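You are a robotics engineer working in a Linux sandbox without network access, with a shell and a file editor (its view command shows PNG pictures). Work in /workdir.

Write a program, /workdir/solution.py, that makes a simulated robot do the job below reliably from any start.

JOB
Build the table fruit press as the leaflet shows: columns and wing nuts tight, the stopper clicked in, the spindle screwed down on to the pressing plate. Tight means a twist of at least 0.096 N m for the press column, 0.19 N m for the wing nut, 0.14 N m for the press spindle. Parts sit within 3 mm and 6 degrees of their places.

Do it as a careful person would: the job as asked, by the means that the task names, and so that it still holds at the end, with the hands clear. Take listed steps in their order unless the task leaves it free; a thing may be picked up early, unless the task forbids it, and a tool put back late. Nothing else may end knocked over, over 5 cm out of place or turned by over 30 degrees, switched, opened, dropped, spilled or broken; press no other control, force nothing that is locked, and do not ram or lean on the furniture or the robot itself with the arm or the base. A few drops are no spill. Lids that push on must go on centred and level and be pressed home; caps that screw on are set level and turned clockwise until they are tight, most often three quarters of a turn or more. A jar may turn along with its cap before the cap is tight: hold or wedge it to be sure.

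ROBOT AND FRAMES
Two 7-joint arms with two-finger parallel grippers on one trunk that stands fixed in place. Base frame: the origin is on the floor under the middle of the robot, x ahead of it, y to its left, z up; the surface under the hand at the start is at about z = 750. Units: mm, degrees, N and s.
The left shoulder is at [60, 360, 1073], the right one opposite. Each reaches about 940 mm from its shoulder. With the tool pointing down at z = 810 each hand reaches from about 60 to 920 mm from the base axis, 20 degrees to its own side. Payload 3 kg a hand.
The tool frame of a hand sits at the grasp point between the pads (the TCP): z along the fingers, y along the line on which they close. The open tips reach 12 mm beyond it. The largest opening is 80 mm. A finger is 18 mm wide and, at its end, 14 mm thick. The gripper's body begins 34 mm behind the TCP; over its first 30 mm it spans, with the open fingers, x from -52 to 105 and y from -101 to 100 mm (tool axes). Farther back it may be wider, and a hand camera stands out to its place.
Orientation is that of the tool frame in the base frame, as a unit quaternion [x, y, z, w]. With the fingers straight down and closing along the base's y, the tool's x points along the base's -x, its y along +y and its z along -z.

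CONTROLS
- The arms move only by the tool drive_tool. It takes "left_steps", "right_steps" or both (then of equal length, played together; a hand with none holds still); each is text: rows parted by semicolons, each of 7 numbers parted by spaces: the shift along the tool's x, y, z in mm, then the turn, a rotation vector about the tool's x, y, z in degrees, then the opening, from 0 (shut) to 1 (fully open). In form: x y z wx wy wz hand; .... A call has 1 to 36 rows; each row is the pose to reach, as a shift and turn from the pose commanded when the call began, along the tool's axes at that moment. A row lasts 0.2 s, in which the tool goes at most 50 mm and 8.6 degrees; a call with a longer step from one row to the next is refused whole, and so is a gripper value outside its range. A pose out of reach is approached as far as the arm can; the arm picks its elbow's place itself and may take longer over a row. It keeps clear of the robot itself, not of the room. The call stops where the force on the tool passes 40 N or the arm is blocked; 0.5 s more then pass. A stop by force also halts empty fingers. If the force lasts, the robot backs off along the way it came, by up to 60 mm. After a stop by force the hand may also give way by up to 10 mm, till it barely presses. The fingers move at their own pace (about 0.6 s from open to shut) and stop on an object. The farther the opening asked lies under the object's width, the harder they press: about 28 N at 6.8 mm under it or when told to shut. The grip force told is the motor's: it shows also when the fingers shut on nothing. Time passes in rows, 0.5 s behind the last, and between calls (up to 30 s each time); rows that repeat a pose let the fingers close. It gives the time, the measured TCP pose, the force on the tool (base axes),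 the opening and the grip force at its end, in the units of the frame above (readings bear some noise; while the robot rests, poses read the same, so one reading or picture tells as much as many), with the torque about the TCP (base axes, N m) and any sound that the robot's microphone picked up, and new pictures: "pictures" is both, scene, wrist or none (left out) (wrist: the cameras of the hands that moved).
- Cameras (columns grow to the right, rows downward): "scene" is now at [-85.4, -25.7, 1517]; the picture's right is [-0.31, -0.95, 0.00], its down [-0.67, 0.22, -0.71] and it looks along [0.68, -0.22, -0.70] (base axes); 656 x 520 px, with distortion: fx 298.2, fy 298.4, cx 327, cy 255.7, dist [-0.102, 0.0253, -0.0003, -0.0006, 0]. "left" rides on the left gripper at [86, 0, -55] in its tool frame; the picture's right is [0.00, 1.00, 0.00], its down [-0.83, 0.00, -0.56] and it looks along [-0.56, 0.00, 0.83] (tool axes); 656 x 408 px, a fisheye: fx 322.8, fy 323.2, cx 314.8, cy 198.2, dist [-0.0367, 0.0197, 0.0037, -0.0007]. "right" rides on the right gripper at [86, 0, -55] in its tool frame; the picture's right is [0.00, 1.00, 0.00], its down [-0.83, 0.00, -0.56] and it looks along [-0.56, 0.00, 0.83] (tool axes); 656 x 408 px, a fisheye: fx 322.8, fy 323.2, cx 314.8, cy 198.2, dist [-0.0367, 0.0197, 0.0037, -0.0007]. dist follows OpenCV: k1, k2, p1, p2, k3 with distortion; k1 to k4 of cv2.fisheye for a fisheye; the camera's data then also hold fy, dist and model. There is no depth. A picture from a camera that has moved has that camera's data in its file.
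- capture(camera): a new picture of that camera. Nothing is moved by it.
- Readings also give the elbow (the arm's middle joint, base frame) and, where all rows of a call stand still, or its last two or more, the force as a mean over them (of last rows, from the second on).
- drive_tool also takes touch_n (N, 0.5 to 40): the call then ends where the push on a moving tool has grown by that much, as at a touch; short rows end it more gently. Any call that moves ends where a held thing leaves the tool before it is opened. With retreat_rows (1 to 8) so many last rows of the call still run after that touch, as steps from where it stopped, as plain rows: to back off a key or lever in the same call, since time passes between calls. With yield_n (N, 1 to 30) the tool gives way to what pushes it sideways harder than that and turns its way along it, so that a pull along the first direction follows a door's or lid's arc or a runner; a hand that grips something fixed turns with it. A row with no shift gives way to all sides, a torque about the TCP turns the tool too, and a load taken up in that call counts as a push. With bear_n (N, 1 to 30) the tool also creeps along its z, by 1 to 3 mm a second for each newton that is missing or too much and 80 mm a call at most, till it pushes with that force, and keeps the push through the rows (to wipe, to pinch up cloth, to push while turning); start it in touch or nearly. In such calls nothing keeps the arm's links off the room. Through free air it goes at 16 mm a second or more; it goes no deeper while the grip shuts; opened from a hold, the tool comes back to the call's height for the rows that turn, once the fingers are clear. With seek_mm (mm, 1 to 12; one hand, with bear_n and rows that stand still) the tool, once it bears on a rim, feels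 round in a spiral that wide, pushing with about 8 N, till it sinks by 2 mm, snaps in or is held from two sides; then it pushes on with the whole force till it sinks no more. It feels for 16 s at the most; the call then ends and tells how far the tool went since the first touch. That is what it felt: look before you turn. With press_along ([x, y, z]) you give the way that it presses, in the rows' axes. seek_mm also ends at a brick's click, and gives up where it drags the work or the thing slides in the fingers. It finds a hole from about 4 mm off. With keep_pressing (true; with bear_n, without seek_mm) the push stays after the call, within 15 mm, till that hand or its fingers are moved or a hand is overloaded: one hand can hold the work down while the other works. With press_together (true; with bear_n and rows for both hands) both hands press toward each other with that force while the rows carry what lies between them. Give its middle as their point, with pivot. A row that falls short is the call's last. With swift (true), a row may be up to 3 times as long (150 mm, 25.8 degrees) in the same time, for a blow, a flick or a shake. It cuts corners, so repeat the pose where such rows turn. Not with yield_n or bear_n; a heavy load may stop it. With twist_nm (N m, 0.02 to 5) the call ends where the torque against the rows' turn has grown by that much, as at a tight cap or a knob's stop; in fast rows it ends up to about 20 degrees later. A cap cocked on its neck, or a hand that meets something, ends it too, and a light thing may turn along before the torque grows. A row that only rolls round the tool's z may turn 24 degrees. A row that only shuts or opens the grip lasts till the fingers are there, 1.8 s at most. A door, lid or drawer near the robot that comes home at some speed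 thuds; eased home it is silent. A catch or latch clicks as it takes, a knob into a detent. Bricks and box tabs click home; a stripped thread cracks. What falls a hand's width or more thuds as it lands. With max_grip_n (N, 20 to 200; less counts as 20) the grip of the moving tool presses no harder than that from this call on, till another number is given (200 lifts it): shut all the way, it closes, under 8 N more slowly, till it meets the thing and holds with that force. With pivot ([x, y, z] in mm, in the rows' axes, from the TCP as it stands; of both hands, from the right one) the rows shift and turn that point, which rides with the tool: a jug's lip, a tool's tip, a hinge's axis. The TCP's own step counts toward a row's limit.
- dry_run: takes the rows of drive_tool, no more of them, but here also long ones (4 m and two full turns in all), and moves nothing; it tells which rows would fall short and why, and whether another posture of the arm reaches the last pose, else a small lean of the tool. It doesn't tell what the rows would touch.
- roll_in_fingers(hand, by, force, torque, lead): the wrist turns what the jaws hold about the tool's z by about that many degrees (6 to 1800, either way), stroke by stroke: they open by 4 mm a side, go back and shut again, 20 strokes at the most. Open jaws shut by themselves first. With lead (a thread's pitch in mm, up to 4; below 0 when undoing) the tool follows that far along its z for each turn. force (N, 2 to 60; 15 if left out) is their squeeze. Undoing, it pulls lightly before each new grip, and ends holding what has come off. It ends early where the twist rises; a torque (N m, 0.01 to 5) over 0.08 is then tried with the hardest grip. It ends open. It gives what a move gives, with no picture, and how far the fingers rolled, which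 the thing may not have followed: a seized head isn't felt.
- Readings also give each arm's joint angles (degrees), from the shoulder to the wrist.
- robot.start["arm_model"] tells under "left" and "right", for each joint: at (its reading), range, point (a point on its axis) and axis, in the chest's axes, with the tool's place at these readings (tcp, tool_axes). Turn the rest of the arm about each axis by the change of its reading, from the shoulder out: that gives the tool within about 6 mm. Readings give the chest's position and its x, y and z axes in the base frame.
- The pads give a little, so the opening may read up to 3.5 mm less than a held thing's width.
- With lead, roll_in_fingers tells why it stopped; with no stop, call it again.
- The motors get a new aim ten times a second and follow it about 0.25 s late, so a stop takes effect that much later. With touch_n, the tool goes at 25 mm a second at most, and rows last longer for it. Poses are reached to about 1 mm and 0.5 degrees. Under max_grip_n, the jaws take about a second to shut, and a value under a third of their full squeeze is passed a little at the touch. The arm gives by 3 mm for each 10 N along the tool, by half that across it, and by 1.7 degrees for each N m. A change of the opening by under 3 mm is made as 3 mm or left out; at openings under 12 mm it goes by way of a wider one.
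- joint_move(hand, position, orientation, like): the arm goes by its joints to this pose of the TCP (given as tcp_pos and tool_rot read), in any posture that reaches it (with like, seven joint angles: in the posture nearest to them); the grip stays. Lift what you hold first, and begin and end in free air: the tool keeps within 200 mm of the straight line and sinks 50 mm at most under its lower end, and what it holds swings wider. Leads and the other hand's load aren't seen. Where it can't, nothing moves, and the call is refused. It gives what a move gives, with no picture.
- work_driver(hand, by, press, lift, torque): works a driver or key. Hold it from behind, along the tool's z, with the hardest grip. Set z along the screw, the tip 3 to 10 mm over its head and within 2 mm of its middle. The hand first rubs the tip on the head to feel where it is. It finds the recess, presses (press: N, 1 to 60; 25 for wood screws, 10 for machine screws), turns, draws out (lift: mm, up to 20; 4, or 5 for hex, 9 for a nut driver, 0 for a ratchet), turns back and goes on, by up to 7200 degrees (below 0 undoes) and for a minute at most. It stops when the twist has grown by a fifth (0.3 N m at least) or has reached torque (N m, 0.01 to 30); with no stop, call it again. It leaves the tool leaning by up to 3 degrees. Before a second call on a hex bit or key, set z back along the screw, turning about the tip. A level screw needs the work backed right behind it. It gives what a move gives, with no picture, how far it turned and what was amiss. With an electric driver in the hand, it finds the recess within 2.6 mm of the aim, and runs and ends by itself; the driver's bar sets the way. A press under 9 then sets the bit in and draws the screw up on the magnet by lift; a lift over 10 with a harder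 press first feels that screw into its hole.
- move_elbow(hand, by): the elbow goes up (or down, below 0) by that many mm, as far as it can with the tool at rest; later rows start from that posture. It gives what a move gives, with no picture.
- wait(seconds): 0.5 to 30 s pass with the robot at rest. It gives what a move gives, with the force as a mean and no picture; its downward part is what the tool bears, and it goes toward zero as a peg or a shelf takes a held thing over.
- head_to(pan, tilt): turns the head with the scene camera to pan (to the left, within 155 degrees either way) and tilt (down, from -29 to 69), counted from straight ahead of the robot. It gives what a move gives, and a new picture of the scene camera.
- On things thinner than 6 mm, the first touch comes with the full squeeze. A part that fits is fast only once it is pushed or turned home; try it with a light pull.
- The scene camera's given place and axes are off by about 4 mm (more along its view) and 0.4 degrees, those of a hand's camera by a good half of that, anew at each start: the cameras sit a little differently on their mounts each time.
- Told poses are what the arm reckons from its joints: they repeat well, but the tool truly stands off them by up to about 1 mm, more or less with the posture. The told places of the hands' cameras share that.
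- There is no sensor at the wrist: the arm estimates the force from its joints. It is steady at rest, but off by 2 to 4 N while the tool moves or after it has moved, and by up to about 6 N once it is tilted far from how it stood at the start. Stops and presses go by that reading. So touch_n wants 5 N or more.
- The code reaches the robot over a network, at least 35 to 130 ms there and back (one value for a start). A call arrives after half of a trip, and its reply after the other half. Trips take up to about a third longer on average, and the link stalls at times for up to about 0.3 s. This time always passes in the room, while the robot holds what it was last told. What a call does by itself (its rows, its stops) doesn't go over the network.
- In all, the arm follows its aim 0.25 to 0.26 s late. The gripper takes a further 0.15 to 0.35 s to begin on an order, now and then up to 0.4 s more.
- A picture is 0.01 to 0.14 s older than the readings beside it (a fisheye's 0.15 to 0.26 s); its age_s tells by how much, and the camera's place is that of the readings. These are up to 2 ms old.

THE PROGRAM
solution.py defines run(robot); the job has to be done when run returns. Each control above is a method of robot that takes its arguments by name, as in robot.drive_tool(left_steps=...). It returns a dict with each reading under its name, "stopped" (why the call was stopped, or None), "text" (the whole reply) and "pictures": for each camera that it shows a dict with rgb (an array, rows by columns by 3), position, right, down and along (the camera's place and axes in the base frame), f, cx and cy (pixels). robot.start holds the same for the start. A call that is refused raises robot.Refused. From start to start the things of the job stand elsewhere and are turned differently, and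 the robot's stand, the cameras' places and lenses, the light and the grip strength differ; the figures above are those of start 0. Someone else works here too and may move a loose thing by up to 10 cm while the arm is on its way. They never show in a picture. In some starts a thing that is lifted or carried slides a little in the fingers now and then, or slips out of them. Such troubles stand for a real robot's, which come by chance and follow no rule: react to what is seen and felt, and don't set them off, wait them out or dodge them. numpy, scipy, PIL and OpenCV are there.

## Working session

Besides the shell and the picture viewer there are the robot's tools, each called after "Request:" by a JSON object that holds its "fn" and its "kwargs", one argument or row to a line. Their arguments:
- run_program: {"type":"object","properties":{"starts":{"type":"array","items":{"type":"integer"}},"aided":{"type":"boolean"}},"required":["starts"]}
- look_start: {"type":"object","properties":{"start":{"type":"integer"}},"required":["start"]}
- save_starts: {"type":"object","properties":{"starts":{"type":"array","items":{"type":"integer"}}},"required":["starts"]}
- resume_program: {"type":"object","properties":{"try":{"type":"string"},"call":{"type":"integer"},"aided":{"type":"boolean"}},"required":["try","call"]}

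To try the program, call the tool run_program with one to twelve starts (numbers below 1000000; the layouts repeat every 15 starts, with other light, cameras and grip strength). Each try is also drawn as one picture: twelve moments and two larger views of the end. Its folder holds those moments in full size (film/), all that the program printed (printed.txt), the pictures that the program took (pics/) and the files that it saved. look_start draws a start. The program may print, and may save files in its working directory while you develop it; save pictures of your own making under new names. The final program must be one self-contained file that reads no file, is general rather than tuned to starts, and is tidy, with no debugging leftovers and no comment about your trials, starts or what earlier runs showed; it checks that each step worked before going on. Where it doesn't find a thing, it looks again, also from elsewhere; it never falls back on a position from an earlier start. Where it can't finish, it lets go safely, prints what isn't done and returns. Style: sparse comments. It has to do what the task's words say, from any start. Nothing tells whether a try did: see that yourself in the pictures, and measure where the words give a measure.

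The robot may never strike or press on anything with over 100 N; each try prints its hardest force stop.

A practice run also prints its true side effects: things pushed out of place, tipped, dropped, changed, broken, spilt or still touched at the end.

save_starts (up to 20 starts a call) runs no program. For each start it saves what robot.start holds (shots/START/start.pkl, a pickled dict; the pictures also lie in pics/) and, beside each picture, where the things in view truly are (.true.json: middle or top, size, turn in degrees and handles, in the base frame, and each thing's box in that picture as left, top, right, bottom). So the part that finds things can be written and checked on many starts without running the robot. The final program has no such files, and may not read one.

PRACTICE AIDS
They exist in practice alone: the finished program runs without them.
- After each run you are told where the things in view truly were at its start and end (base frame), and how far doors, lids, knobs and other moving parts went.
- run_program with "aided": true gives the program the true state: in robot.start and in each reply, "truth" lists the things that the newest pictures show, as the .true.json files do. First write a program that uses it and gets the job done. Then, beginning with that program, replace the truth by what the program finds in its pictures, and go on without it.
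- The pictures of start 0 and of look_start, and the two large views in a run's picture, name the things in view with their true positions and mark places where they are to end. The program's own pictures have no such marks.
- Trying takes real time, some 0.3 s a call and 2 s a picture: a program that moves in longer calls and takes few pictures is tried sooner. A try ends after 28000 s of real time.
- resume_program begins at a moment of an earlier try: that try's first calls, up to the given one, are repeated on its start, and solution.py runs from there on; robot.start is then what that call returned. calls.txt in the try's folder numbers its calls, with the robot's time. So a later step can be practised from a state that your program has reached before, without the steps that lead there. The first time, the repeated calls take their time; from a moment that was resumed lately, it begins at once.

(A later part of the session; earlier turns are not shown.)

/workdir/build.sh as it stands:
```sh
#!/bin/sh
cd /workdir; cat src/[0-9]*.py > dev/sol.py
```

View /tmp/ev.png

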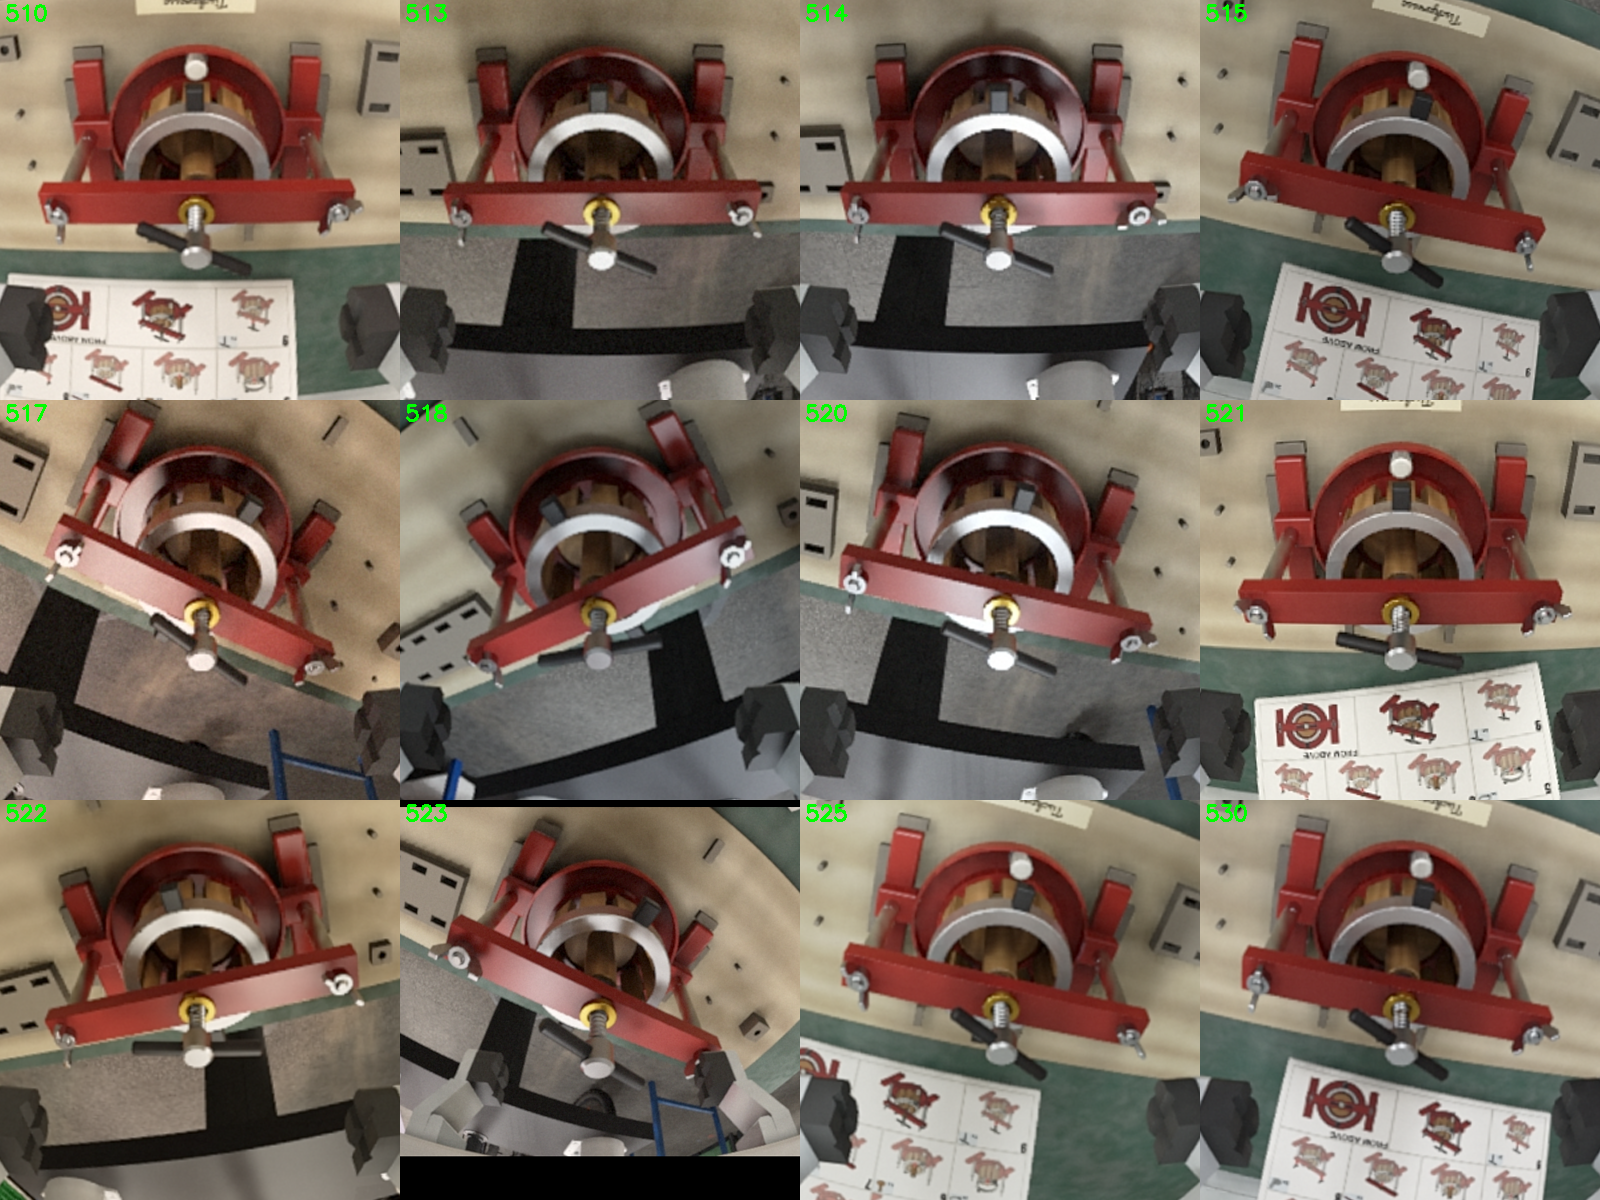

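```bash
cd /workdir && sh build.sh && wc dev/sol.py && sed -n 1,420p dev/sol.py
```

```text
  2123  14149 111387 dev/sol.py
"""Builds the table fruit press in the order of its leaflet."""
import collections
import functools
import itertools

import cv2
import numpy as np
from scipy.ndimage import gaussian_filter1d
from scipy.spatial.transform import Rotation

X, Y, Z = np.eye(3)
DOWN = np.diag([-1.0, 1.0, -1.0])
norm, inverse = np.linalg.norm, np.linalg.inv


class Trouble(Exception):
    """A step went wrong and may be tried again after a new look."""


class Dropped(Trouble):
    """The part left the fingers."""


# ---------------------------------------------------------------- geometry

def turn(axis, degrees):
    return Rotation.from_rotvec(np.multiply(axis, degrees), degrees=True).as_matrix()


def rotvec(matrix):
    return Rotation.from_matrix(matrix).as_rotvec(degrees=True)


def dot(a, b):
    return (a * b).sum(-1)


def unit(vectors):
    return vectors / np.maximum(norm(vectors, axis=-1, keepdims=True), 1e-9)


def best_of(scored):
    return max(scored, key=lambda one: one[0])


def frame(at=(0, 0, 0), rot=np.eye(3)):
    pose = np.eye(4)
    pose[:3, :3], pose[:3, 3] = rot, at
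    return pose


def carry(pose, points):
    """Points given in a pose's frame, or in that of each of many poses."""
    if pose.ndim > 2:
        return points @ pose[:, :3, :3].transpose(0, 2, 1) + pose[:, None, :3, 3]
    return np.asarray(points, float) @ pose[:3, :3].T + pose[:3, 3]


def nudge(change):
    return frame(change[:3], turn(change[3:], 1))


def spun(pose, axis, degrees, about=(0, 0, 0)):
    """A pose turned about a line that is given in its own frame."""
    return pose @ frame(about, turn(axis, degrees)) @ frame(np.negative(about))


def moved(pose, shift):
    return frame(pose[:3, 3] + shift, pose[:3, :3])


def at_height(pose, z):
    return moved(pose, (z - pose[2, 3]) * Z)


def heading(degrees):
    return turn(Z, degrees)[:, 0]


def bearing(vector):
    return np.degrees(np.arctan2(vector[1], vector[0]))


def wrap(degrees, period=360):
    return (degrees + period / 2) % period - period / 2


def between(a, b):
    """The shortest rotation from direction a to direction b, as a rotation vector."""
    axis = np.cross(a, b)
    return axis * np.degrees(np.arctan2(norm(axis), np.dot(a, b))) / max(norm(axis), 1e-12)


def tilt(pose):
    return norm(between(pose[:3, 2], Z))


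def downward(pose):
    return -pose[2, :3]


def upright(at, yaw):
    return frame(at, turn(Z, yaw) @ DOWN)


# ---------------------------------------------------------------- arms

READY = np.array([0.0, 20, 0, 90, 0, 70, 0])
GIRTH = np.array([30, 30, 46, 52, 57, 36, 36, 57, 57])


def links(tool, wrist, forearm, left):
    """The middles of balls, with the radii GIRTH, that stand for the arm from the flange to the forearm."""
    y, z, at = np.moveaxis(tool[..., :3, 1:], -1, 0)
    return np.stack([at - 130 * z + 60 * y, at - 130 * z - 60 * y, at - 207 * z, wrist, wrist + 82 * left,
                     *[wrist - back * forearm + aside * left for back, aside in ((85, 80), (155, 80), (215, 0), (300, 0))]], -2)


class Arm:
    """One arm. Rows count from the commanded pose, so that pose is tracked as `aim`.

    `load` is the part in the fingers and `hold` its pose in the tool's frame. `lens` is the camera's mounting error,
    and `warp` makes this arm's readings agree with the other's.
    `shunned` are tool poses that went wrong, each with what it costs to go near it again.
    """

    def __init__(self, robot, side):
        self.robot, self.side = robot, side
        self.model = {key: np.array(value) for key, value in robot.start['arm_model'][side].items()}
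        self.chest = frame(robot.start['chest position'], np.transpose(robot.start['chest axes']))
        self.shoulder, self.mirror = carry(self.chest, self.model['point'][0]), np.sign(self.model['axis'][0, 2])
        self.mid_roll = -self.mirror * self.model['range'][6].mean()
        self.home = upright((380, np.copysign(540, self.shoulder[1]), 1100), 0)
        self.load = self.hold = self.first_hold = self.grasp = None
        self.lens, self.warp, self.clicked, self.shunned = np.eye(4), np.eye(4), False, []
        self.read(robot.start)
        self.aim, self.opening = self.pose, self.gap

    def read(self, reply):
        side = self.side
        self.pose = self.warp @ frame(reply[side + '_tcp_pos'], Rotation.from_quat(reply[side + '_tool_rot']).as_matrix())
        self.gap, self.time = reply[side + '_finger_gap'], reply['time']
        self.joints, self.twist = np.array(reply[side + '_joint angles']), reply[side + '_ft_torque'][2]
        self.force, self.stopped = np.array(reply[side + '_ft_force']), reply['stopped'] or ''
        self.clicked |= any(sound in str(reply.get('heard')) for sound in ('snap', 'click'))

    def shun(self, pose, price=4):
        again = sum(norm((pose - old)[:3, 3]) < 45 for old, _ in self.shunned)
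        self.shunned.append((pose, price + 2 * again))

    def view(self):
        return View(self.robot.capture(camera=self.side)['pictures'][self.side], self.lens, self.gap).warped(self.warp)

    def calibrate(self, views, warp=np.eye(4)):
        self.lens, self.warp = inverse(views[0].told) @ views[0].pose, warp
        self.pose, self.aim = warp @ self.pose, warp @ self.aim
        return [view.warped(warp) for view in views]

    def chain(self, joints):
        """The tool's pose at these joint angles, and for each joint a point on its axis and that axis."""
        pose, points, axes = self.chest, [], []
        for change, point, axis in zip(joints - self.model['at'], self.model['point'], self.model['axis']):
            points.append(carry(pose, point))
            axes.append(pose[:3, :3] @ axis)
            pose = spun(pose, axis, change, point)
        return pose @ frame(self.model['tcp'], self.model['tool_axes'].T), np.array(points), np.array(axes)

    def follow(self, joints, poses):
        """How the arm takes a way, with the least motion of its joints: their angles and the links at each pose."""
        tool, points, axes = self.chain(joints)
        for pose in poses:
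            slopes = np.c_[np.radians(np.cross(axes, tool[:3, 3] - points)), axes]
            lack = np.r_[(pose - tool)[:3, 3], rotvec(pose[:3, :3] @ tool[:3, :3].T)]
            joints = joints + slopes @ np.linalg.solve(slopes.T @ slopes + 0.005 * np.eye(6), lack)
            tool, points, axes = self.chain(joints)
            yield joints, links(tool, points[4], self.mirror * axes[4], axes[5])

    def posture(self, poses):
        """With the elbow up: the wrist's distance, its outward bend, its roll from the middle, and the links."""
        x, y, z, at = np.moveaxis(poses[..., :3, :], -1, 0)
        hub = at - 207 * z - self.shoulder
        wrist = hub - 88 * unit(hub - dot(hub, z)[..., None] * z)
        far, out = norm(wrist, axis=-1), unit(wrist * [1, 1, 0])

        def sloping(angle):
            return out * np.cos(angle)[..., None] + Z * np.sin(angle)[..., None]

        slope = np.arctan2(wrist[..., 2], dot(wrist, out))
        slope -= np.arccos(np.clip((far ** 2 + 393 ** 2 - 327 ** 2) / (786 * far), -1, 1))
        bend = np.degrees(np.arcsin(np.clip(dot(z, sloping(slope + np.radians(78))), -1, 1)))
        forearm = sloping(np.maximum(slope - np.radians(12), np.arctan2(z[..., 2], dot(z, out)) + np.radians(15)))
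        roll = wrap(np.degrees(np.arctan2(-dot(forearm, y), -dot(forearm, x))) - self.mid_roll)
        left = unit(np.cross(forearm, z))
        wrist = self.shoulder + hub - 88 * np.cross(z, left)
        return far, bend, roll, links(poses, wrist, sloping(slope - np.radians(12)), left)

    def in_reach(self, pose):
        return moved(pose, 1.1 * max(0, self.posture(pose)[0] - 713) * unit((self.shoulder - pose[:3, 3]) * [1, 1, 0]))

    def split(self, pose):
        """Place, lean and yaw of a pose, the yaw wound as the wrist has to wind it."""
        lean = between(-Z, pose[:3, 2])
        yaw = bearing(-(turn(lean, 1).T @ pose[:3, 0]))
        wound = bearing(pose[:3, 3] - self.shoulder) + self.mid_roll + self.posture(pose)[2]
        return np.r_[pose[:3, 3], lean, wound + wrap(yaw - wound)]

    def steps(self, start, goals, step, degrees):
        poses, old = [], self.split(start)
        for goal in goals:
            new = self.split(goal)
            change = new - old
            count = max(1, int(np.ceil(max(norm(change[:3]) / step, norm(change[3:]) / degrees) - 1e-6)))
            states = [old + change * k / count for k in range(1, count + 1)]
            poses += [frame(state[:3], turn(state[3:6], 1) @ turn(Z, state[6]) @ DOWN) for state in states]
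            old = new
        return poses

    def rows(self, poses, openings):
        lines, spin = [], np.zeros(3)
        for pose, opening in zip(poses, openings):
            step = inverse(self.aim) @ pose
            short = rotvec(step[:3, :3])
            spin = min(short, short * (1 - 360 / max(norm(short), 1e-9)), key=lambda v: norm(v - spin))
            lines.append(' '.join('%.3f' % v for v in (*step[:3, 3], *spin, np.clip(opening / 80, 0, 1))))
        return {self.side + '_steps': ';'.join(lines)}

    def can_pass(self, goals):
        poses = self.steps(self.aim, goals, 150, 25)
        poses = poses if len(poses) <= 36 else self.steps(self.aim, goals, 300, 50)
        try:
            return 'fall short' not in self.robot.dry_run(**self.rows(poses, [self.opening] * len(poses)))['text']
        except self.robot.Refused:
            return True

    def check_load(self):
        if self.load and self.opening == 0 and ('left the tool' in self.stopped or self.gap < 0.4 * self.grasp.width):
            raise Dropped('it left the fingers')

    def drive(self, poses, openings, slack=4, **options):
        """Plays rows; tells whether the last one was reached."""
        if len(poses) > 36:
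            return all(self.drive(poses[rows], openings[rows], slack, **options) for rows in (np.s_[:30], np.s_[30:]))
        self.read(self.robot.drive_tool(**self.rows(poses, openings), **options))
        self.opening = openings[-1]
        miss = inverse(poses[-1]) @ self.pose
        reached = not self.stopped and max(norm(miss[:3, 3]), norm(rotvec(miss[:3, :3]))) < slack
        held_back = not self.stopped and dot(self.force, unit((self.pose - poses[-1])[:3, 3])) > 5
        if 'on the row' in self.stopped and 'touch_n' in options:
            start, way = self.aim[:3, 3], unit(poses[-1][:3, 3] - self.aim[:3, 3])
            self.aim = moved(self.aim, way * dot(self.pose[:3, 3] - start, way))
        else:
            self.aim = poses[-1] if reached or held_back else self.pose
        self.check_load()
        return reached

    def move(self, goal, step=20, rest=0, **options):
        poses = self.steps(self.aim, [goal], step, 7) + [goal] * rest
        return self.drive(poses, [self.opening] * len(poses), **options)

    def shift(self, by, **options):
        return self.move(moved(self.aim, by), **options)

    def feel(self, by, newtons=6, step=4.5):
        """A guarded straight move; tells whether it touched."""
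        return not self.shift(by, step=step, touch_n=newtons)

    def align(self, goal, point=(0, 0, 0)):
        """Goes to a pose, and on by what a point that rides with the tool then lacks."""
        self.move(goal, step=15)
        miss = carry(goal, point) - carry(self.pose, point)
        if norm(miss[:2]) > 0.8:
            self.shift(miss * [1, 1, 0])

    def fingers(self, opening):
        self.drive([self.aim] * 2, [opening] * 2, np.inf)

    def shut(self, gently_to):
        """Shuts the fingers; down to an opening in short steps, so that a light part is not flicked round."""
        openings = [*np.arange(self.opening - 3.2, max(gently_to, 12), -3.2).repeat(3), 0, 0]
        self.drive([self.aim] * len(openings), openings, np.inf)

    def bear(self, newtons, stroke=None, **options):
        """Presses down, standing still or along a level stroke."""
        along, poses = [float(v) for v in self.aim[:3, :3].T @ -Z], [self.aim] * 4
        if stroke is not None:
            poses += self.steps(self.aim, [moved(self.aim, stroke)], 5, 7)
        rows = self.rows(poses, [self.opening] * len(poses))
        self.read(self.robot.drive_tool(**rows, bear_n=newtons, press_along=along, **options))
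        self.aim = self.pose if self.stopped else at_height(self.aim, self.pose[2, 3] - 0.3 * newtons)
        self.check_load()

    def rolled(self, start, degrees, sink, rate):
        """Rows that turn about the tool's own axis, clockwise from above when it points down."""
        count = int(np.ceil(abs(degrees) / rate))
        return [start @ frame(Z * sink * k / count, turn(Z, degrees * k / count)) for k in range(1, count + 1)]

    def elbow_is_up(self):
        return abs(self.chain(self.joints)[2][3, 2]) < 0.5 + norm(self.pose[:2, 2])

    def unwind(self):
        """Goes by the joints into a plain posture high over the table: the way out of a wound-up arm."""
        self.move(self.in_reach(at_height(self.aim, max(self.aim[2, 3], 1080))), step=40)
        self.read(self.robot.joint_move(hand=self.side, position=self.chain(READY)[0][:3, 3].tolist(),
                                        orientation=[0, 1, 0, 0], like=READY.tolist()))
        self.aim = self.pose
        self.check_load()


# ---------------------------------------------------------------- shapes

def placed(edges, pose):
    vectors = (edges[:, 3:12].reshape(-1, 3) @ pose[:3, :3].T).reshape(-1, 9)
    return np.c_[carry(pose, edges[:, :3]), vectors, edges[:, 12:]]


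def prism(outline, low, high, pose=np.eye(4), smooth=False, hollow=False, seen=True, hard=True):
    """A convex solid: its face planes and points along its edges.

    An edge point is a row of place, direction, two face normals, sharpness and length.
    """
    ring = np.c_[np.array(outline, float), np.zeros(len(outline))]
    sides = np.roll(ring, -1, 0) - ring
    normals = np.cross(sides, Z) / norm(sides, axis=1)[:, None]
    facing = -normals if hollow else normals
    spacing = 3 if seen else 8
    rows = []

    def edge(start, way, one, two, sharp, bulge=False):
        count = max(1, round(norm(way) / spacing))
        for k in range(count):
            point, along = start + way * (k + 0.5) / count, way / norm(way)
            if bulge:
                point[:2] *= norm(start[:2]) / norm(point[:2])
                along = np.cross(Z, point) / norm(point[:2])
            rows.append([*point, *along, *one, *two, sharp, norm(way) / count])

    for k, corner in enumerate(ring):
        edge(corner + low * Z, sides[k], facing[k], -Z, True, smooth)
        edge(corner + high * Z, sides[k], facing[k], Z, True, smooth)
        if not hollow:
            edge(corner + low * Z, (high - low) * Z, facing[k - 1], facing[k], not smooth)
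    planes = np.r_[np.c_[normals, -(normals * ring).sum(1)], [[0, 0, -1, low], [0, 0, 1, -high]]]
    planes = planes[np.arange(18) % len(planes)] @ inverse(pose)
    return dict(edges=placed(np.array(rows), pose), planes=planes, seen=seen, hard=hard and not hollow)


def block(x0, x1, y0, y1, z0, z1, pose=np.eye(4), **how):
    return prism([(x0, y0), (x1, y0), (x1, y1), (x0, y1)], z0, z1, pose, **how)


def rod(radius, low, high, x=0, y=0, rot=np.eye(3), z=0, **how):
    outline = [radius * heading(a)[:2] for a in np.arange(16) * 22.5]
    return prism(outline, low, high, frame((x, y, z), rot), smooth=True, **how)


def tube(inner, outer, low, high):
    """A ring: round edges for the eye, straight pieces for what it hides and blocks."""
    a, b = heading(-15)[:2], heading(15)[:2]
    corner = min(1.04 * inner, outer - 1.5)
    pieces = [prism([corner * a, outer * a, outer * b, corner * b], low, high, frame(rot=turn(Z, 30 * k)), seen=False)
              for k in range(12)]
    return [rod(outer, low, high, hard=False), rod(inner, low, high, hollow=True), *pieces]


def lathe(*profile):
    """The outline, for the eye alone, of a smooth body with these radii at these heights."""
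    points = np.array([(radius, 0, z) for radius, z in profile], float)
    ways = np.diff(points, axis=0)
    normals, lengths = unit(np.cross(Y, ways)), norm(ways, axis=1)
    rows = [[*point, *Y, *one, *two, 0, 0.39 * point[0]] for point, one, two in zip(points[1:], normals, normals[1:])]
    for point, way, normal, length, count in zip(points, ways, normals, lengths, np.ceil(lengths / 3)):
        rows += [[*(point + way * share), *unit(way), *turn(Z, -11.25) @ normal, *turn(Z, 11.25) @ normal, 0, length / count]
                 for share in (np.arange(count) + 0.5) / count]
    edges = [placed(np.array(rows), frame(rot=turn(Z, 22.5 * k))) for k in range(16)]
    return dict(edges=np.concatenate(edges), seen=True, hard=False)


class Shape:
    def __init__(self, *solids):
        hard = [solid for solid in solids if solid['hard']]
        self.edges = np.concatenate([solid['edges'] for solid in solids if solid['seen']] or [np.zeros((0, 14))])
        self.planes = np.array([solid['planes'] for solid in hard])
        self.pieces = [solid['edges'][:, :3] for solid in hard]
        self.points = np.concatenate(self.pieces)
        self.middle = (self.points.min(0) + self.points.max(0)) / 2
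        self.radius = norm(self.points - self.middle, axis=1).max()


class Thing:
    def __init__(self, shape, pose):
        self.shape = shape
        self.pose = self.first_pose = pose

    @property
    def middle(self):
        return carry(self.pose, self.shape.middle)


# Sizes are those of the kit. Parts have their origin at the foot, with z up as they are mounted.
SIDEWAYS = turn(X, 90)
POCKETS = [frame(50 * heading(36 * k), turn(Z, 36 * k)) for k in range(10)]
SLOTS = [frame((x, 188 + 46 * k, 4)) for k in range(5) for x in (-78, -22)]
WING = [(7, 1.5), (19.4, 13), (18.7, 20.4), (12, 20.2), (7, 9)]

BASE = Shape(
    *tube(82, 85, 18, 40), *tube(42, 59.6, 24, 40), rod(82, 18, 24, seen=False),
    *[block(-4.6, 4.6, -11.6, 11.6, 24, 40, pocket, hollow=True) for pocket in POCKETS],
    *[block(-69.7, 69.7, y - 13.5, y + 13.5, 0, 17.6) for y in (-105, 105)],
    *[block(-15.4, 15.4, y - 18.5, y + 18.5, 17.6, 35.4) for y in (-102.6, 102.6)],
    *[rod(3.8, 35.4, 49.5, 0, y) for y in (-105, 105)],
    rod(10, 23, 24.5, -71), rod(5.3, 24, 24.5, -71, hollow=True))
BOARD = Shape(
    block(-140, 190, -410, 410, -12, 0),
    block(-102, -78, -202, -178, 0, 12.3), rod(5, 0, 12.3, -90, -190, hollow=True),
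    block(-33.3, 3.3, -323.3, -286.7, 0, 26), rod(6.2, 0, 26, -15, -305, hollow=True),
    *[rod(3.5, 0, 8, x, y) for x, y in ((-90, -270), (-90, -340), (-15, -190), (50, -190))],
    *[block(135, 165, y - 5, y + 5, 0, 10) for y in (-50, 50)],
    *[block(x - 6, x + 6, y - 14.7, y + 14.7, 0, 8.7) for x in (-77, 77) for y in (-105, 105)],
    *[block(-49.5, 49.5, y - 6, y + 6, 0, 8.7) for y in (-127, 127)],
    block(-89.6, -10.4, 170, 390, 0, 17.5),
```

```bash
cd /workdir && sed -n 420,860p dev/sol.py
```

```text
    block(-89.6, -10.4, 170, 390, 0, 17.5),
    *[block(-4.8, 4.8, -12, 12, 0, 13.5, slot, hollow=True) for slot in SLOTS])
LABEL = Shape(block(-133, -111, -55, 55, 0, 0.3))
TABLE = Shape(block(0, 825, -618, 618, -5, 0))
LEAFLET = Shape(block(0, 4, -210, 210, 3, 301, frame(rot=turn(Y, 29))))

STOPPER = Shape(rod(4.7, 0, 7), rod(7.7, 7, 25), rod(9, 25, 37), rod(7.6, 38.3, 38.4))
COLUMN = Shape(rod(8, 0, 97), rod(4, 97, 127))
SLAT = Shape(block(-4.3, 4.3, -11.5, 11.5, 0, 84.5))
HOOP = Shape(rod(58.2, 0, 18.8, hard=False), rod(46.4, 16, 18.8, hollow=True), *tube(46.4, 60, 0, 18.8)[2:],
             block(58.2, 77, -6.6, 6.6, 0, 19), block(-77, -58.2, -6.6, 6.6, 0, 19))
PLATE = Shape(rod(40.5, 0, 12), rod(14, 12, 98.5))
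BAR = Shape(block(-15, 15, -120, 120, 0, 18), rod(13, 18, 22), rod(6.5, 0, 22, hollow=True),
            *[rod(4.5, 0, 18, 0, y, hollow=True) for y in (-105, 105)])
NUT = Shape(rod(8.3, 0, 10.1), rod(4, 0, 10.1, hollow=True),
            *[prism(WING, -1.75, 1.75, frame(rot=turn(Z, a) @ SIDEWAYS)) for a in (0, 180)])
SPINDLE = Shape(lathe((0, -1), (2, -0.6), (3.7, 0.6), (4.6, 2.4), (4.85, 4), (4.85, 62.6)), rod(2.5, -1, 2, seen=False),
                rod(5.2, 2, 62.6, seen=False), rod(9.8, 62.6, 79), rod(4.85, -41.5, 41.5, rot=turn(Y, 90), z=71.7))

FINGER = Shape(block(-9, 9, 0, 14, -7, 12, seen=False),
               prism([(0, -7), (14, -7), (26, -25), (26, -34), (8, -34)][::-1], -10, 10,
                     frame(rot=np.array([Y, Z, X]).T), seen=False))
PAD = Shape(block(-8.7, 8.7, 0, 9.3, -6.3, 8.8), block(8.6, 8.7, 9.3, 14.2, -6, 9))
PAD.edges = PAD.edges[(PAD.edges[:, 1] > 2) & ((PAD.edges[:, 1] < 9) | (PAD.edges[:, 0] > 8.65) & (PAD.edges[:, 5] > 0.9))]
PALM = Shape(block(-22, 22, -102, 102, -100, -33, seen=False), block(-54, -22, -20, 20, -86, -43, seen=False))
CAMERA = Shape(block(70, 110, -17, 17, -84, -45, seen=False), block(22, 70, -15, 15, -100, -72, seen=False))
LENS = frame((86, 0, -55), np.array([[0, -0.8265, -0.563], [1, 0, 0], [0, -0.563, 0.8265]]))


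def fingers(gap):
    return [frame(gap / 2 * y, np.array([X, y, Z])) for y in (Y, -Y)]


# ---------------------------------------------------------------- pictures

BINS = 8
LENS_SPREAD = (4, 4, 4, 0.5, 0.5, 0.5)


def pierced(points, eye, planes):
    """Which lines of sight from the points to the eye pass through one of the solids."""
    if not len(planes) or not len(points):
        return np.zeros(len(points), bool)
    flat = planes.reshape(-1, 4).astype(np.float32)
    near = (points.astype(np.float32) @ flat[:, :3].T + flat[:, 3] + 0.5).reshape(len(points), *planes.shape[:2])
    far = (flat[:, :3] @ eye.astype(np.float32) + flat[:, 3] + 0.5).reshape(planes.shape[:2])
    crossing = near / (near - far + 1e-9)
    enter = np.where(near > 0, np.where(far < 0, crossing, 2), 0).max(2)
    leave = np.where(far > 0, crossing, 1).min(2)
    return (enter < leave).any(1)


class View:
    """A picture from a hand's camera, with the edges in it."""

    def __init__(self, picture, correction=np.eye(4), gap=None):
        self.rgb = np.ascontiguousarray(picture['rgb'])
        self.focal = float(picture['f']), float(picture.get('fy', picture['f']))
        self.centre = float(picture['cx']), float(picture['cy'])
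        self.dist = [float(k) for k in picture['dist']]
        self.fisheye = picture.get('model') == 'fisheye'
        axes = Rotation.from_matrix(np.array([picture[k] for k in ('right', 'down', 'along')]).T).as_matrix()
        self.told = frame(picture['position'], axes)
        self.pose = self.told @ correction
        self.gap, self.hand = gap, []
        if gap is not None:
            tool = self.told @ inverse(LENS)
            self.hand = [Thing(PALM, tool)] + [Thing(FINGER, tool @ finger) for finger in fingers(gap - 1)]
        self.hidden = self.strange = self.gaps = self.chance = None

    def warped(self, warp):
        self.told, self.pose = warp @ self.told, warp @ self.pose
        self.hand = [Thing(thing.shape, warp @ thing.pose) for thing in self.hand]
        return self

    @property
    def eye(self):
        return self.pose[:3, 3]

    def pixels(self, local):
        x, y, z = local[..., 0], local[..., 1], local[..., 2]
        k, r = self.dist, np.sqrt(x * x + y * y) + 1e-6
        if self.fisheye:
            angle = np.minimum(np.arctan2(r, z), 1.5)
            s = angle * angle
            bent = angle * (1 + s * (k[0] + s * (k[1] + s * (k[2] + s * k[3]))))
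        else:
            slope = np.minimum(r / np.maximum(z, 1e-6), 2)
            s = slope * slope
            bent = slope * (1 + s * (k[0] + s * (k[1] + s * k[4])))
        return np.stack([side * (bent / r) * f + c for side, f, c in zip((x, y), self.focal, self.centre)], -1)

    def project(self, points):
        return self.pixels((points - self.eye) @ self.pose[:3, :3])

    def inside(self, uv, border=5):
        u, v, (rows, columns) = uv[..., 0], uv[..., 1], self.rgb.shape[:2]
        return ((u > border) & (u < columns - 1 - border) & (v > border) & (v < rows - 1 - border)
                & ((u - self.centre[0]) ** 2 + (v - self.centre[1]) ** 2 < (345 - border) ** 2))

    def cell(self, uv):
        return (np.clip(uv[..., 1] + 0.5, 0, self.rgb.shape[0] - 1).astype(int),
                np.clip(uv[..., 0] + 0.5, 0, self.rgb.shape[1] - 1).astype(int))

    def shows(self, point):
        uv = self.project(point)
        return self.inside(uv, 12) and not self.hidden[self.cell(uv)]

    def blockers(self, things, at, radius):
        """The planes of the solids that may stand between the camera and a ball."""
        found = [np.zeros((0, 18, 4))]
        for thing in things + self.hand:
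            planes = thing.shape.planes @ inverse(thing.pose)
            ends = planes @ np.array([[*at, 1], [*self.eye, 1]]).T
            steps = np.linspace(0, 1, 25)
            distance = (ends[..., :1] * (1 - steps) + ends[..., 1:] * steps).max(1)
            found.append(planes[(distance < radius * (1 - steps) + norm(at - self.eye) / 48).any(1)])
        return np.concatenate(found)

    def outline(self, shape, pose, blockers=None, most=None):
        """The visible edge points of a shape: places, directions and lengths."""
        edges = shape.edges
        eye = carry(inverse(pose), self.eye)
        sight = eye - edges[:, :3]
        one, two = (sight * edges[:, 6:9]).sum(1) > 0, (sight * edges[:, 9:12]).sum(1) > 0
        edges = edges[(one != two) | (one & (edges[:, 12] > 0))]
        stride = -(-len(edges) // most) if most and len(edges) else 1
        edges = edges[::stride]
        points = carry(pose, edges[:, :3])
        keep = self.inside(self.project(points))
        if blockers is not None:
            keep[keep] = ~pierced(points[keep], self.eye, np.r_[shape.planes @ inverse(pose), blockers])
        return points[keep], edges[keep, 3:6] @ pose[:3, :3].T, edges[keep, 13] * stride

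    def across(self, points, directions):
        """Pixels of edge points, the unit normals there, and pixels to the millimetre along the edge."""
        uv = self.project(points)
        along = (self.project(points + 0.1 * directions) - uv) * 10
        scale = norm(along, axis=-1) + 1e-9
        return uv, along[..., ::-1] * [-1, 1] / scale[..., None], scale

    def trace(self, uv, normals, reach):
        """How far along each normal the picture has its edge, and how clear that edge is."""
        steps = np.arange(-reach - 2, reach + 2.1, 0.5)
        profile = 0
        for side in (-1, 0, 1):
            grid = uv[:, None] + normals[:, None] * steps[:, None] + side * (normals[:, ::-1] * [-1, 1])[:, None]
            profile = profile + cv2.remap(self.rgb, grid.astype(np.float32), None, cv2.INTER_LINEAR) / 3
        slope = norm(gaussian_filter1d(profile, 1.4, axis=1, order=1), axis=2)
        contrast = slope / (profile.mean((1, 2))[:, None] + 40)
        peak = (slope[:, 1:-1] >= slope[:, :-2]) & (slope[:, 1:-1] > slope[:, 2:]) & (abs(steps[1:-1]) <= reach)
        worth = peak * np.sqrt(contrast[:, 1:-1]) * np.exp(-(steps[1:-1] / reach) ** 2)
        rows, best = np.arange(len(uv)), worth.argmax(1) + 1
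        a, b, c = slope[rows, best - 1], slope[rows, best], slope[rows, best + 1]
        offset = steps[best] + 0.5 * np.clip((a - c) / (2 * (a - 2 * b + c) - 1e-9), -1, 1)
        return offset, np.clip(contrast[rows, best] / 0.03 - 0.35, 0, 1) * (worth.max(1) > 0)

    def gradients(self):
        soft = cv2.GaussianBlur(self.rgb.astype(np.float32), (0, 0), 0.8)
        level = cv2.blur(soft.mean(2), (5, 5))[..., None] + 40
        return [cv2.Sobel(soft, cv2.CV_32F, *order, scale=0.125) / level for order in ((1, 0), (0, 1))]

    def steepness(self):
        """For each direction, how clear an edge of it each pixel is, from 0 to 1."""
        gx, gy = self.gradients()
        levels = np.array([norm(gx * x + gy * y, axis=2) for x, y, _ in (heading(180 * k / BINS).tolist() for k in range(BINS))])
        levels = np.clip((levels - 0.6 * np.roll(levels, BINS // 2, 0)) / 0.032 - 0.2, 0, 1)
        return np.array([cv2.GaussianBlur(cv2.dilate(level, np.ones((2, 2), np.uint8)), (0, 0), 0.6) for level in levels])

    def edges(self):
        """Edge pixels, with a bit for each direction."""
        gx, gy = self.gradients()
        xx, yy, xy = dot(gx, gx), dot(gy, gy), dot(gx, gy)
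        angle = 0.5 * np.arctan2(2 * xy, xx - yy)
        size = np.sqrt((xx + yy + np.hypot(xx - yy, 2 * xy)) / 2)
        low = max(0.022, 3.2 * np.percentile(size, 35))
        thin = cv2.Canny((1000 * size * np.cos(angle)).astype(np.int16), (1000 * size * np.sin(angle)).astype(np.int16),
                         1000 * low, 1700 * low, L2gradient=True) > 0
        bits = np.zeros(thin.shape, np.uint8)
        bits[thin] = sum((abs(wrap(np.degrees(angle[thin]) - 180 * k / BINS, 180)) < 19) << k for k in range(BINS))
        return bits

    @staticmethod
    def bin(normals):
        return np.round(np.arctan2(normals[..., 1], normals[..., 0]) * BINS / np.pi).astype(int) % BINS

    def cover(self, things, grow):
        """The pixels that the things take up."""
        mask = np.zeros(self.rgb.shape[:2], np.uint8)
        for thing in things:
            for piece in thing.shape.pieces:
                points = carry(thing.pose, piece)
                uv = self.project(points[(points - self.eye) @ self.pose[:3, 2] > -5])
                if len(uv):
                    cv2.fillConvexPoly(mask, cv2.convexHull(np.round(uv).astype(np.int32)), 1)
        return cv2.dilate(mask, np.ones((2 * grow + 1,) * 2, np.uint8)) > 0

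    def explain(self, things):
        """Keeps the edges that the known things do not account for."""
        known = np.zeros((BINS, *self.rgb.shape[:2]), np.uint8)
        for thing in things:
            points, directions, _ = self.outline(thing.shape, thing.pose)
            bins = self.bin(self.across(points, directions)[1])
            for step in np.linspace(-1.5, 1.5, 5):
                known[(bins, *self.cell(self.project(points + step * directions)))] = 1
        known = known | np.roll(known, 1, 0) | np.roll(known, -1, 0)
        self.hidden = self.cover(self.hand, 6) | self.cover([thing for thing in things if thing.shape in (LABEL, LEAFLET)], 3)
        strange = [(self.edges & 1 << k > 0) & ~self.hidden & (cv2.dilate(mask, np.ones((5, 5), np.uint8)) == 0)
                   for k, mask in enumerate(known)]
        self.gaps = np.array([cv2.convertScaleAbs(cv2.distanceTransform((~edges).view(np.uint8), cv2.DIST_L2, 3), alpha=8)
                              for edges in strange])
        self.strange, self.chance = np.any(strange, 0), {}

    def support(self, uv, normals, blur):
        """How much nearer pixels are to an unexplained edge of their direction than chance has it."""
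        blur = 1.4 ** max(0, round(np.log(blur) / np.log(1.4)))
        near = np.round(100 * np.exp(-0.5 * (np.arange(256) / 8 / blur) ** 2)).astype(np.int8)
        if blur not in self.chance:
            mean = np.mean([cv2.LUT(gaps, near) for gaps in self.gaps], 0, np.float32)
            self.chance[blur] = cv2.GaussianBlur(mean, (0, 0), 3 + blur).astype(np.int8)
        cells = self.cell(uv)
        return (near[self.gaps[(self.bin(normals), *cells)]] - self.chance[blur][cells]) / 100

    def still_shows(self, thing, others):
        """Whether most of a thing's visible edges have an edge in the picture close by, best an unexplained one."""
        self.explain(others)
        blockers = self.blockers(others, thing.middle, thing.shape.radius)
        points, directions, lengths = self.outline(thing.shape, thing.pose, blockers, 300)
        uv, normals, scale = self.across(points, directions)
        gaps = self.gaps[(self.bin(normals), *self.cell(uv))] / 8 * norm(points - self.eye, axis=1) / self.focal[0]
        clear = np.minimum(4 * self.trace(uv, normals, 3)[1], 1) if len(uv) else 0
        return ((gaps < 2) + clear - 1.05) @ (lengths * scale * ~self.hidden[self.cell(uv)]) > -10


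def fit(shape, pose, views, things, spread, pivot=None, reaches=(6, 4, 3, 2, 2), lens_spread=None, most=300):
    """Moves a shape till its edges lie on those in the pictures.

    `spread` is how far it may be off, in mm and degrees about the axes of `pivot`. With `lens_spread`
    the views' common mounting error is found along with it.
    """
    pivot = frame(carry(pose, shape.middle)) if pivot is None else pivot
    prior = 1 / np.maximum(np.r_[spread, np.zeros(6) if lens_spread is None else lens_spread], 1e-4) ** 2
    blockers = [view.blockers(things, carry(pose, shape.middle), shape.radius + 5) for view in views]
    change = np.zeros(12)
    if lens_spread is not None:
        lens = inverse(views[0].told) @ views[0].pose
        change[6:] = [*lens[:3, 3], *rotvec(lens[:3, :3])]
    found = pose
    for reach in reaches:
        slopes, offsets, weights = [np.zeros((0, 12))], [[]], [[]]
        outlines = [(view, 1, view.outline(shape, found, planes, most)) for view, planes in zip(views, blockers)]
        if lens_spread is not None:
            outlines += [(view, 0, view.outline(PAD, view.told @ inverse(LENS) @ finger))
                         for view in views for finger in fingers(view.gap)]
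        for view, free, (points, directions, lengths) in outlines:
            if not len(points):
                continue
            uv, normals, scale = view.across(points, directions)
            offset, clear = view.trace(uv, normals, reach)
            pull = np.stack([((view.project(points + 0.1 * axis) - uv) * normals).sum(1) * 10 for axis in np.eye(3)], 1)
            parts = []
            for sign, about in ((free, pivot @ frame(change[:3])), (-1, view.pose)):
                parts += [sign * pull @ about[:3, :3],
                          sign * np.radians(np.cross(points - about[:3, 3], pull)) @ about[:3, :3]]
            slopes.append(np.hstack(parts))
            offsets.append(offset)
            weights.append(clear * np.minimum(lengths * scale / 5, 1) * (1 if free else 10))
        slopes, offsets, weights = map(np.concatenate, (slopes, offsets, weights))
        step = np.zeros(12)
        for _ in range(5):
            trust = weights / (1 + ((offsets - slopes @ step) / (0.3 * reach)) ** 2) ** 2
            step = np.linalg.solve(slopes.T * trust @ slopes + np.diag(prior), slopes.T * trust @ offsets - prior * change)
        change += step
        found = pivot @ nudge(change[:6]) @ inverse(pivot) @ pose
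        if lens_spread is not None:
            for view in views:
                view.pose = view.told @ nudge(change[6:])
    return found


def agreement(shape, pose, views, things):
    """The share of a shape's visible edges that the pictures confirm."""
    good = shown = 0
    for view in views:
        blockers = view.blockers(things, carry(pose, shape.middle), shape.radius)
        points, directions, lengths = view.outline(shape, pose, blockers, 300)
        if len(points):
            uv, normals, scale = view.across(points, directions)
            good += view.support(uv, normals, 1) @ (lengths * scale)
            shown += lengths @ scale
    return good / (shown + 40)


def displaced(points, changes, about):
    """Points after each of many small changes: shifts, or shifts and turns about a point."""
    points, changes = np.float32(points.T)[:, None], np.float32(changes.T)[..., None]
    swing = np.cross(np.radians(changes[3:]), points - np.float32(about)[:, None, None], axis=0) if len(changes) > 3 else 0
    return np.moveaxis(points + changes[:3] + swing, 0, -1)


def sweep(shape, pose, changes, views, blur, most=None):
    """How well the pictures bear out a shape after each of the small changes."""
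    good, shown = np.zeros(len(changes)), 40
    for view in views:
        points, directions, lengths = view.outline(shape, pose, np.zeros((0, 18, 4)), most or int(50 + shape.radius))
        if len(points):
            _, normals, scale = view.across(points, directions)
            into = inverse(view.pose)
            local = (changes.reshape(-1, 3) @ view.pose[:3, :3]).reshape(changes.shape)
            uv = view.pixels(displaced(carry(into, points), local, carry(into @ pose, shape.middle)))
            support = view.support(uv, normals, blur * view.focal[0] / norm(points - view.eye, axis=1).mean())
            good += (support * view.inside(uv)) @ (lengths * scale)
            shown += lengths @ scale
    return good / shown


def grid(xs, ys):
    return np.stack(np.meshgrid(xs, ys, [0.0], indexing='ij'), -1).reshape(-1, 3)


def slide(shape, poses, shifts, views, blur):
    """The best of the poses, at the best of the shifts."""
    scores = np.array([sweep(shape, pose, shifts, views, blur, 250) for pose in poses])
    pose, shift = np.unravel_index(scores.argmax(), scores.shape)
    return moved(poses[pose], shifts[shift])


def slid(shape, pose, pads, view, things, sinks, price):
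    """Where a held part is now. It counts as sunk, shifted or swung only if that explains the view better by a price."""
    steepness, side = view.steepness(), unit(np.cross(pads[:3, 1], Z))
    down = np.cross(pads[:3, 1], side)
    blockers, found = view.blockers(things, carry(pose, shape.middle), shape.radius + 15), []
    for angle in (0, *np.arange(3, 31, 1.5), *-np.arange(3, 31, 1.5)):
        swung = spun(pads, Y, angle) @ inverse(pads) @ pose
        points, directions, lengths = view.outline(shape, swung, blockers, 400)
        uv, normals, scale = view.across(points, directions)
        telling = np.hypot(*[dot(view.project(points + way) - uv, normals) for way in (side, down)])
        weights = lengths * scale * np.minimum(telling / 1.2, 1) ** 2
        steps = grid(np.arange(-1.5, 1.6, 0.5) if angle else np.arange(-6, 6.1, 0.5), sinks)
        uv = view.project(points + (steps @ np.array([side, down, Z]))[:, None])
        scores = ((steepness[(view.bin(normals), *view.cell(uv))] - 0.3) * view.inside(uv)) @ weights / (weights.sum() + 30)
        aside, sunk = (steps * (abs(steps) > 2)).T[:2]
        scores -= price * (sunk > 0) + (price + 0.06) * (aside != 0) + (price + 0.1) * (angle != 0)
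        best = scores.argmax()
        found.append((scores[best], moved(swung, 0.75 * aside[best] * side + sunk[best] * down)))
    return best_of(found)[1]


def red_disc(view, height):
    """Where a picture shows a red disc like the press's tray near that height, and how clearly."""
    xs, ys = np.arange(350, 1050, 5), np.arange(-650, 650, 5)
    points = grid(xs, ys) + height * Z
    uv = view.project(points)
    red, green, blue = view.rgb[view.cell(uv)].T
    shown = view.inside(uv) & ((points - view.eye) @ view.pose[:3, 2] > 0)
    mask = ((red > 1.7 * green + 5) & (red > 1.5 * blue) & shown).reshape(len(xs), len(ys)).astype(np.float32)
    radius = 5 * norm(np.mgrid[-26:27, -26:27], axis=0)
    disc, ring = radius < 85, (radius > 100) & (radius < 130)
    score = cv2.filter2D(mask, -1, disc / disc.sum() - 0.5 * ring / ring.sum())
    return points[score.argmax()], score.max()


def find_fingers(views):
    """Sets the views right, roughly, by where they show the black pads end."""
    side, tip = np.linspace(-5, 8, 6), np.linspace(3, 8, 4)
    dark = np.r_[np.outer(side, Z) + [8.7, 8.5, 0], np.outer(tip, Y) + [8.7, 0, 7.6], np.outer(tip, Y) + [-7.4, 0, -6.3]]
    light = dark + np.repeat([[0, 1.6, 0], [0, 0, 2.4], [-2.6, 0, 0]], [6, 4, 4], 0)
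    shifts, score = np.mgrid[-9:9.1:0.75, -9:9.1:0.75, -9:9.1:0.75].reshape(3, -1).T, 0
    for view in views:
        grey = np.log(view.rgb.mean(2) + 10)
        for points, sign in ((light, 1), (dark, -1)):
            points = points + view.gap / 2 * Y
            local = carry(inverse(LENS), np.r_[points, points * [1, -1, 1]])
            score = score + sign * grey[view.cell(view.pixels(local - shifts[:, None]))].sum(1)
    for view in views:
        view.pose = view.told @ frame(shifts[np.argmax(score)])


# ---------------------------------------------------------------- the kit

MOST_LEAN = 63


class Grip:
    """Where the middle of the pads meets a part. With no `axis` they may close from any side of it.

    A `rough` grip serves only to lay the part down elsewhere. Where the axis slopes by less than `level` degrees,
    the pads close level instead. The fingers may lean by `lean` degrees.
    """

    def __init__(self, point, axis, width, cost=0.0, rough=False, level=0, lean=MOST_LEAN):
        self.point, self.axis, self.width = np.array(point, float), axis, width
        self.cost, self.rough, self.level, self.lean = cost, rough, level, lean


class Thread:
    """How far a part sinks and turns till it is tight, and the way of the fingers between strokes.

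    `loose` is the twist that the wrist may read while the part runs freely; a stroke stops at `limit`.
    """

    def __init__(self, travel, degrees, loose, limit, stroke, opening, lift=0):
        self.travel, self.degrees, self.loose, self.limit = travel, degrees, loose, limit
        self.stroke, self.opening, self.lift = stroke, opening, lift

    def sunk(self, turned):
        return self.travel * min(1, turned / self.degrees)


class Kind:
    """A kind of part.

    `rests` are the ways in which it can lie, each with the turn after which it looks the same. `seats` are its
    places on the base and `stands` those on the board, each with the depth by which it enters them.
    """

    def __init__(self, name, shape, rests, grips, seats, stands=(), rounded=False, thread=None, least=0.24):
        self.name, self.shape, self.rests, self.grips = name, shape, rests, grips
        self.seats, self.stands, self.rounded, self.thread, self.least = seats, stands, rounded, thread, least
        self.travel = thread.travel if thread else 0


class Part(Thing):
    """A part; its pose is None while it is held or lost. `hints` are poses in which it may have been left."""

    def __init__(self, kind, pose=None):
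        super().__init__(kind.shape, pose)
        self.kind, self.in_stand = kind, pose is not None
        self.seat, self.proof, self.fast, self.done, self.tries = None, 0, False, False, 0
        self.last_seen, self.doubted, self.hints, self.views = None, np.zeros(3), [], []


LEVEL = np.eye(3)
PINS = [frame((x, y, 0)) for x, y in ((-15, -190), (50, -190), (-90, -270), (-90, -340))]
RISERS = frame((150, 0, 10))
KINDS = {kind.name: kind for kind in (
    Kind('stopper', STOPPER, [(turn(X, 86), 360), (turn(X, 180), 0)],
         [Grip((0, 0, 31.5), None, 17.5), Grip((0, 0, 34), None, 17.5, 0.4), Grip((0, 0, 36), None, 17.5, 1.2),
          Grip((0, 0, 24), None, 17, 1, rough=True), Grip((0, 0, 13), None, 15.4, 1, rough=True),
          Grip((0, 0, 19.2), Z, 38.4, 2, rough=True)],
```

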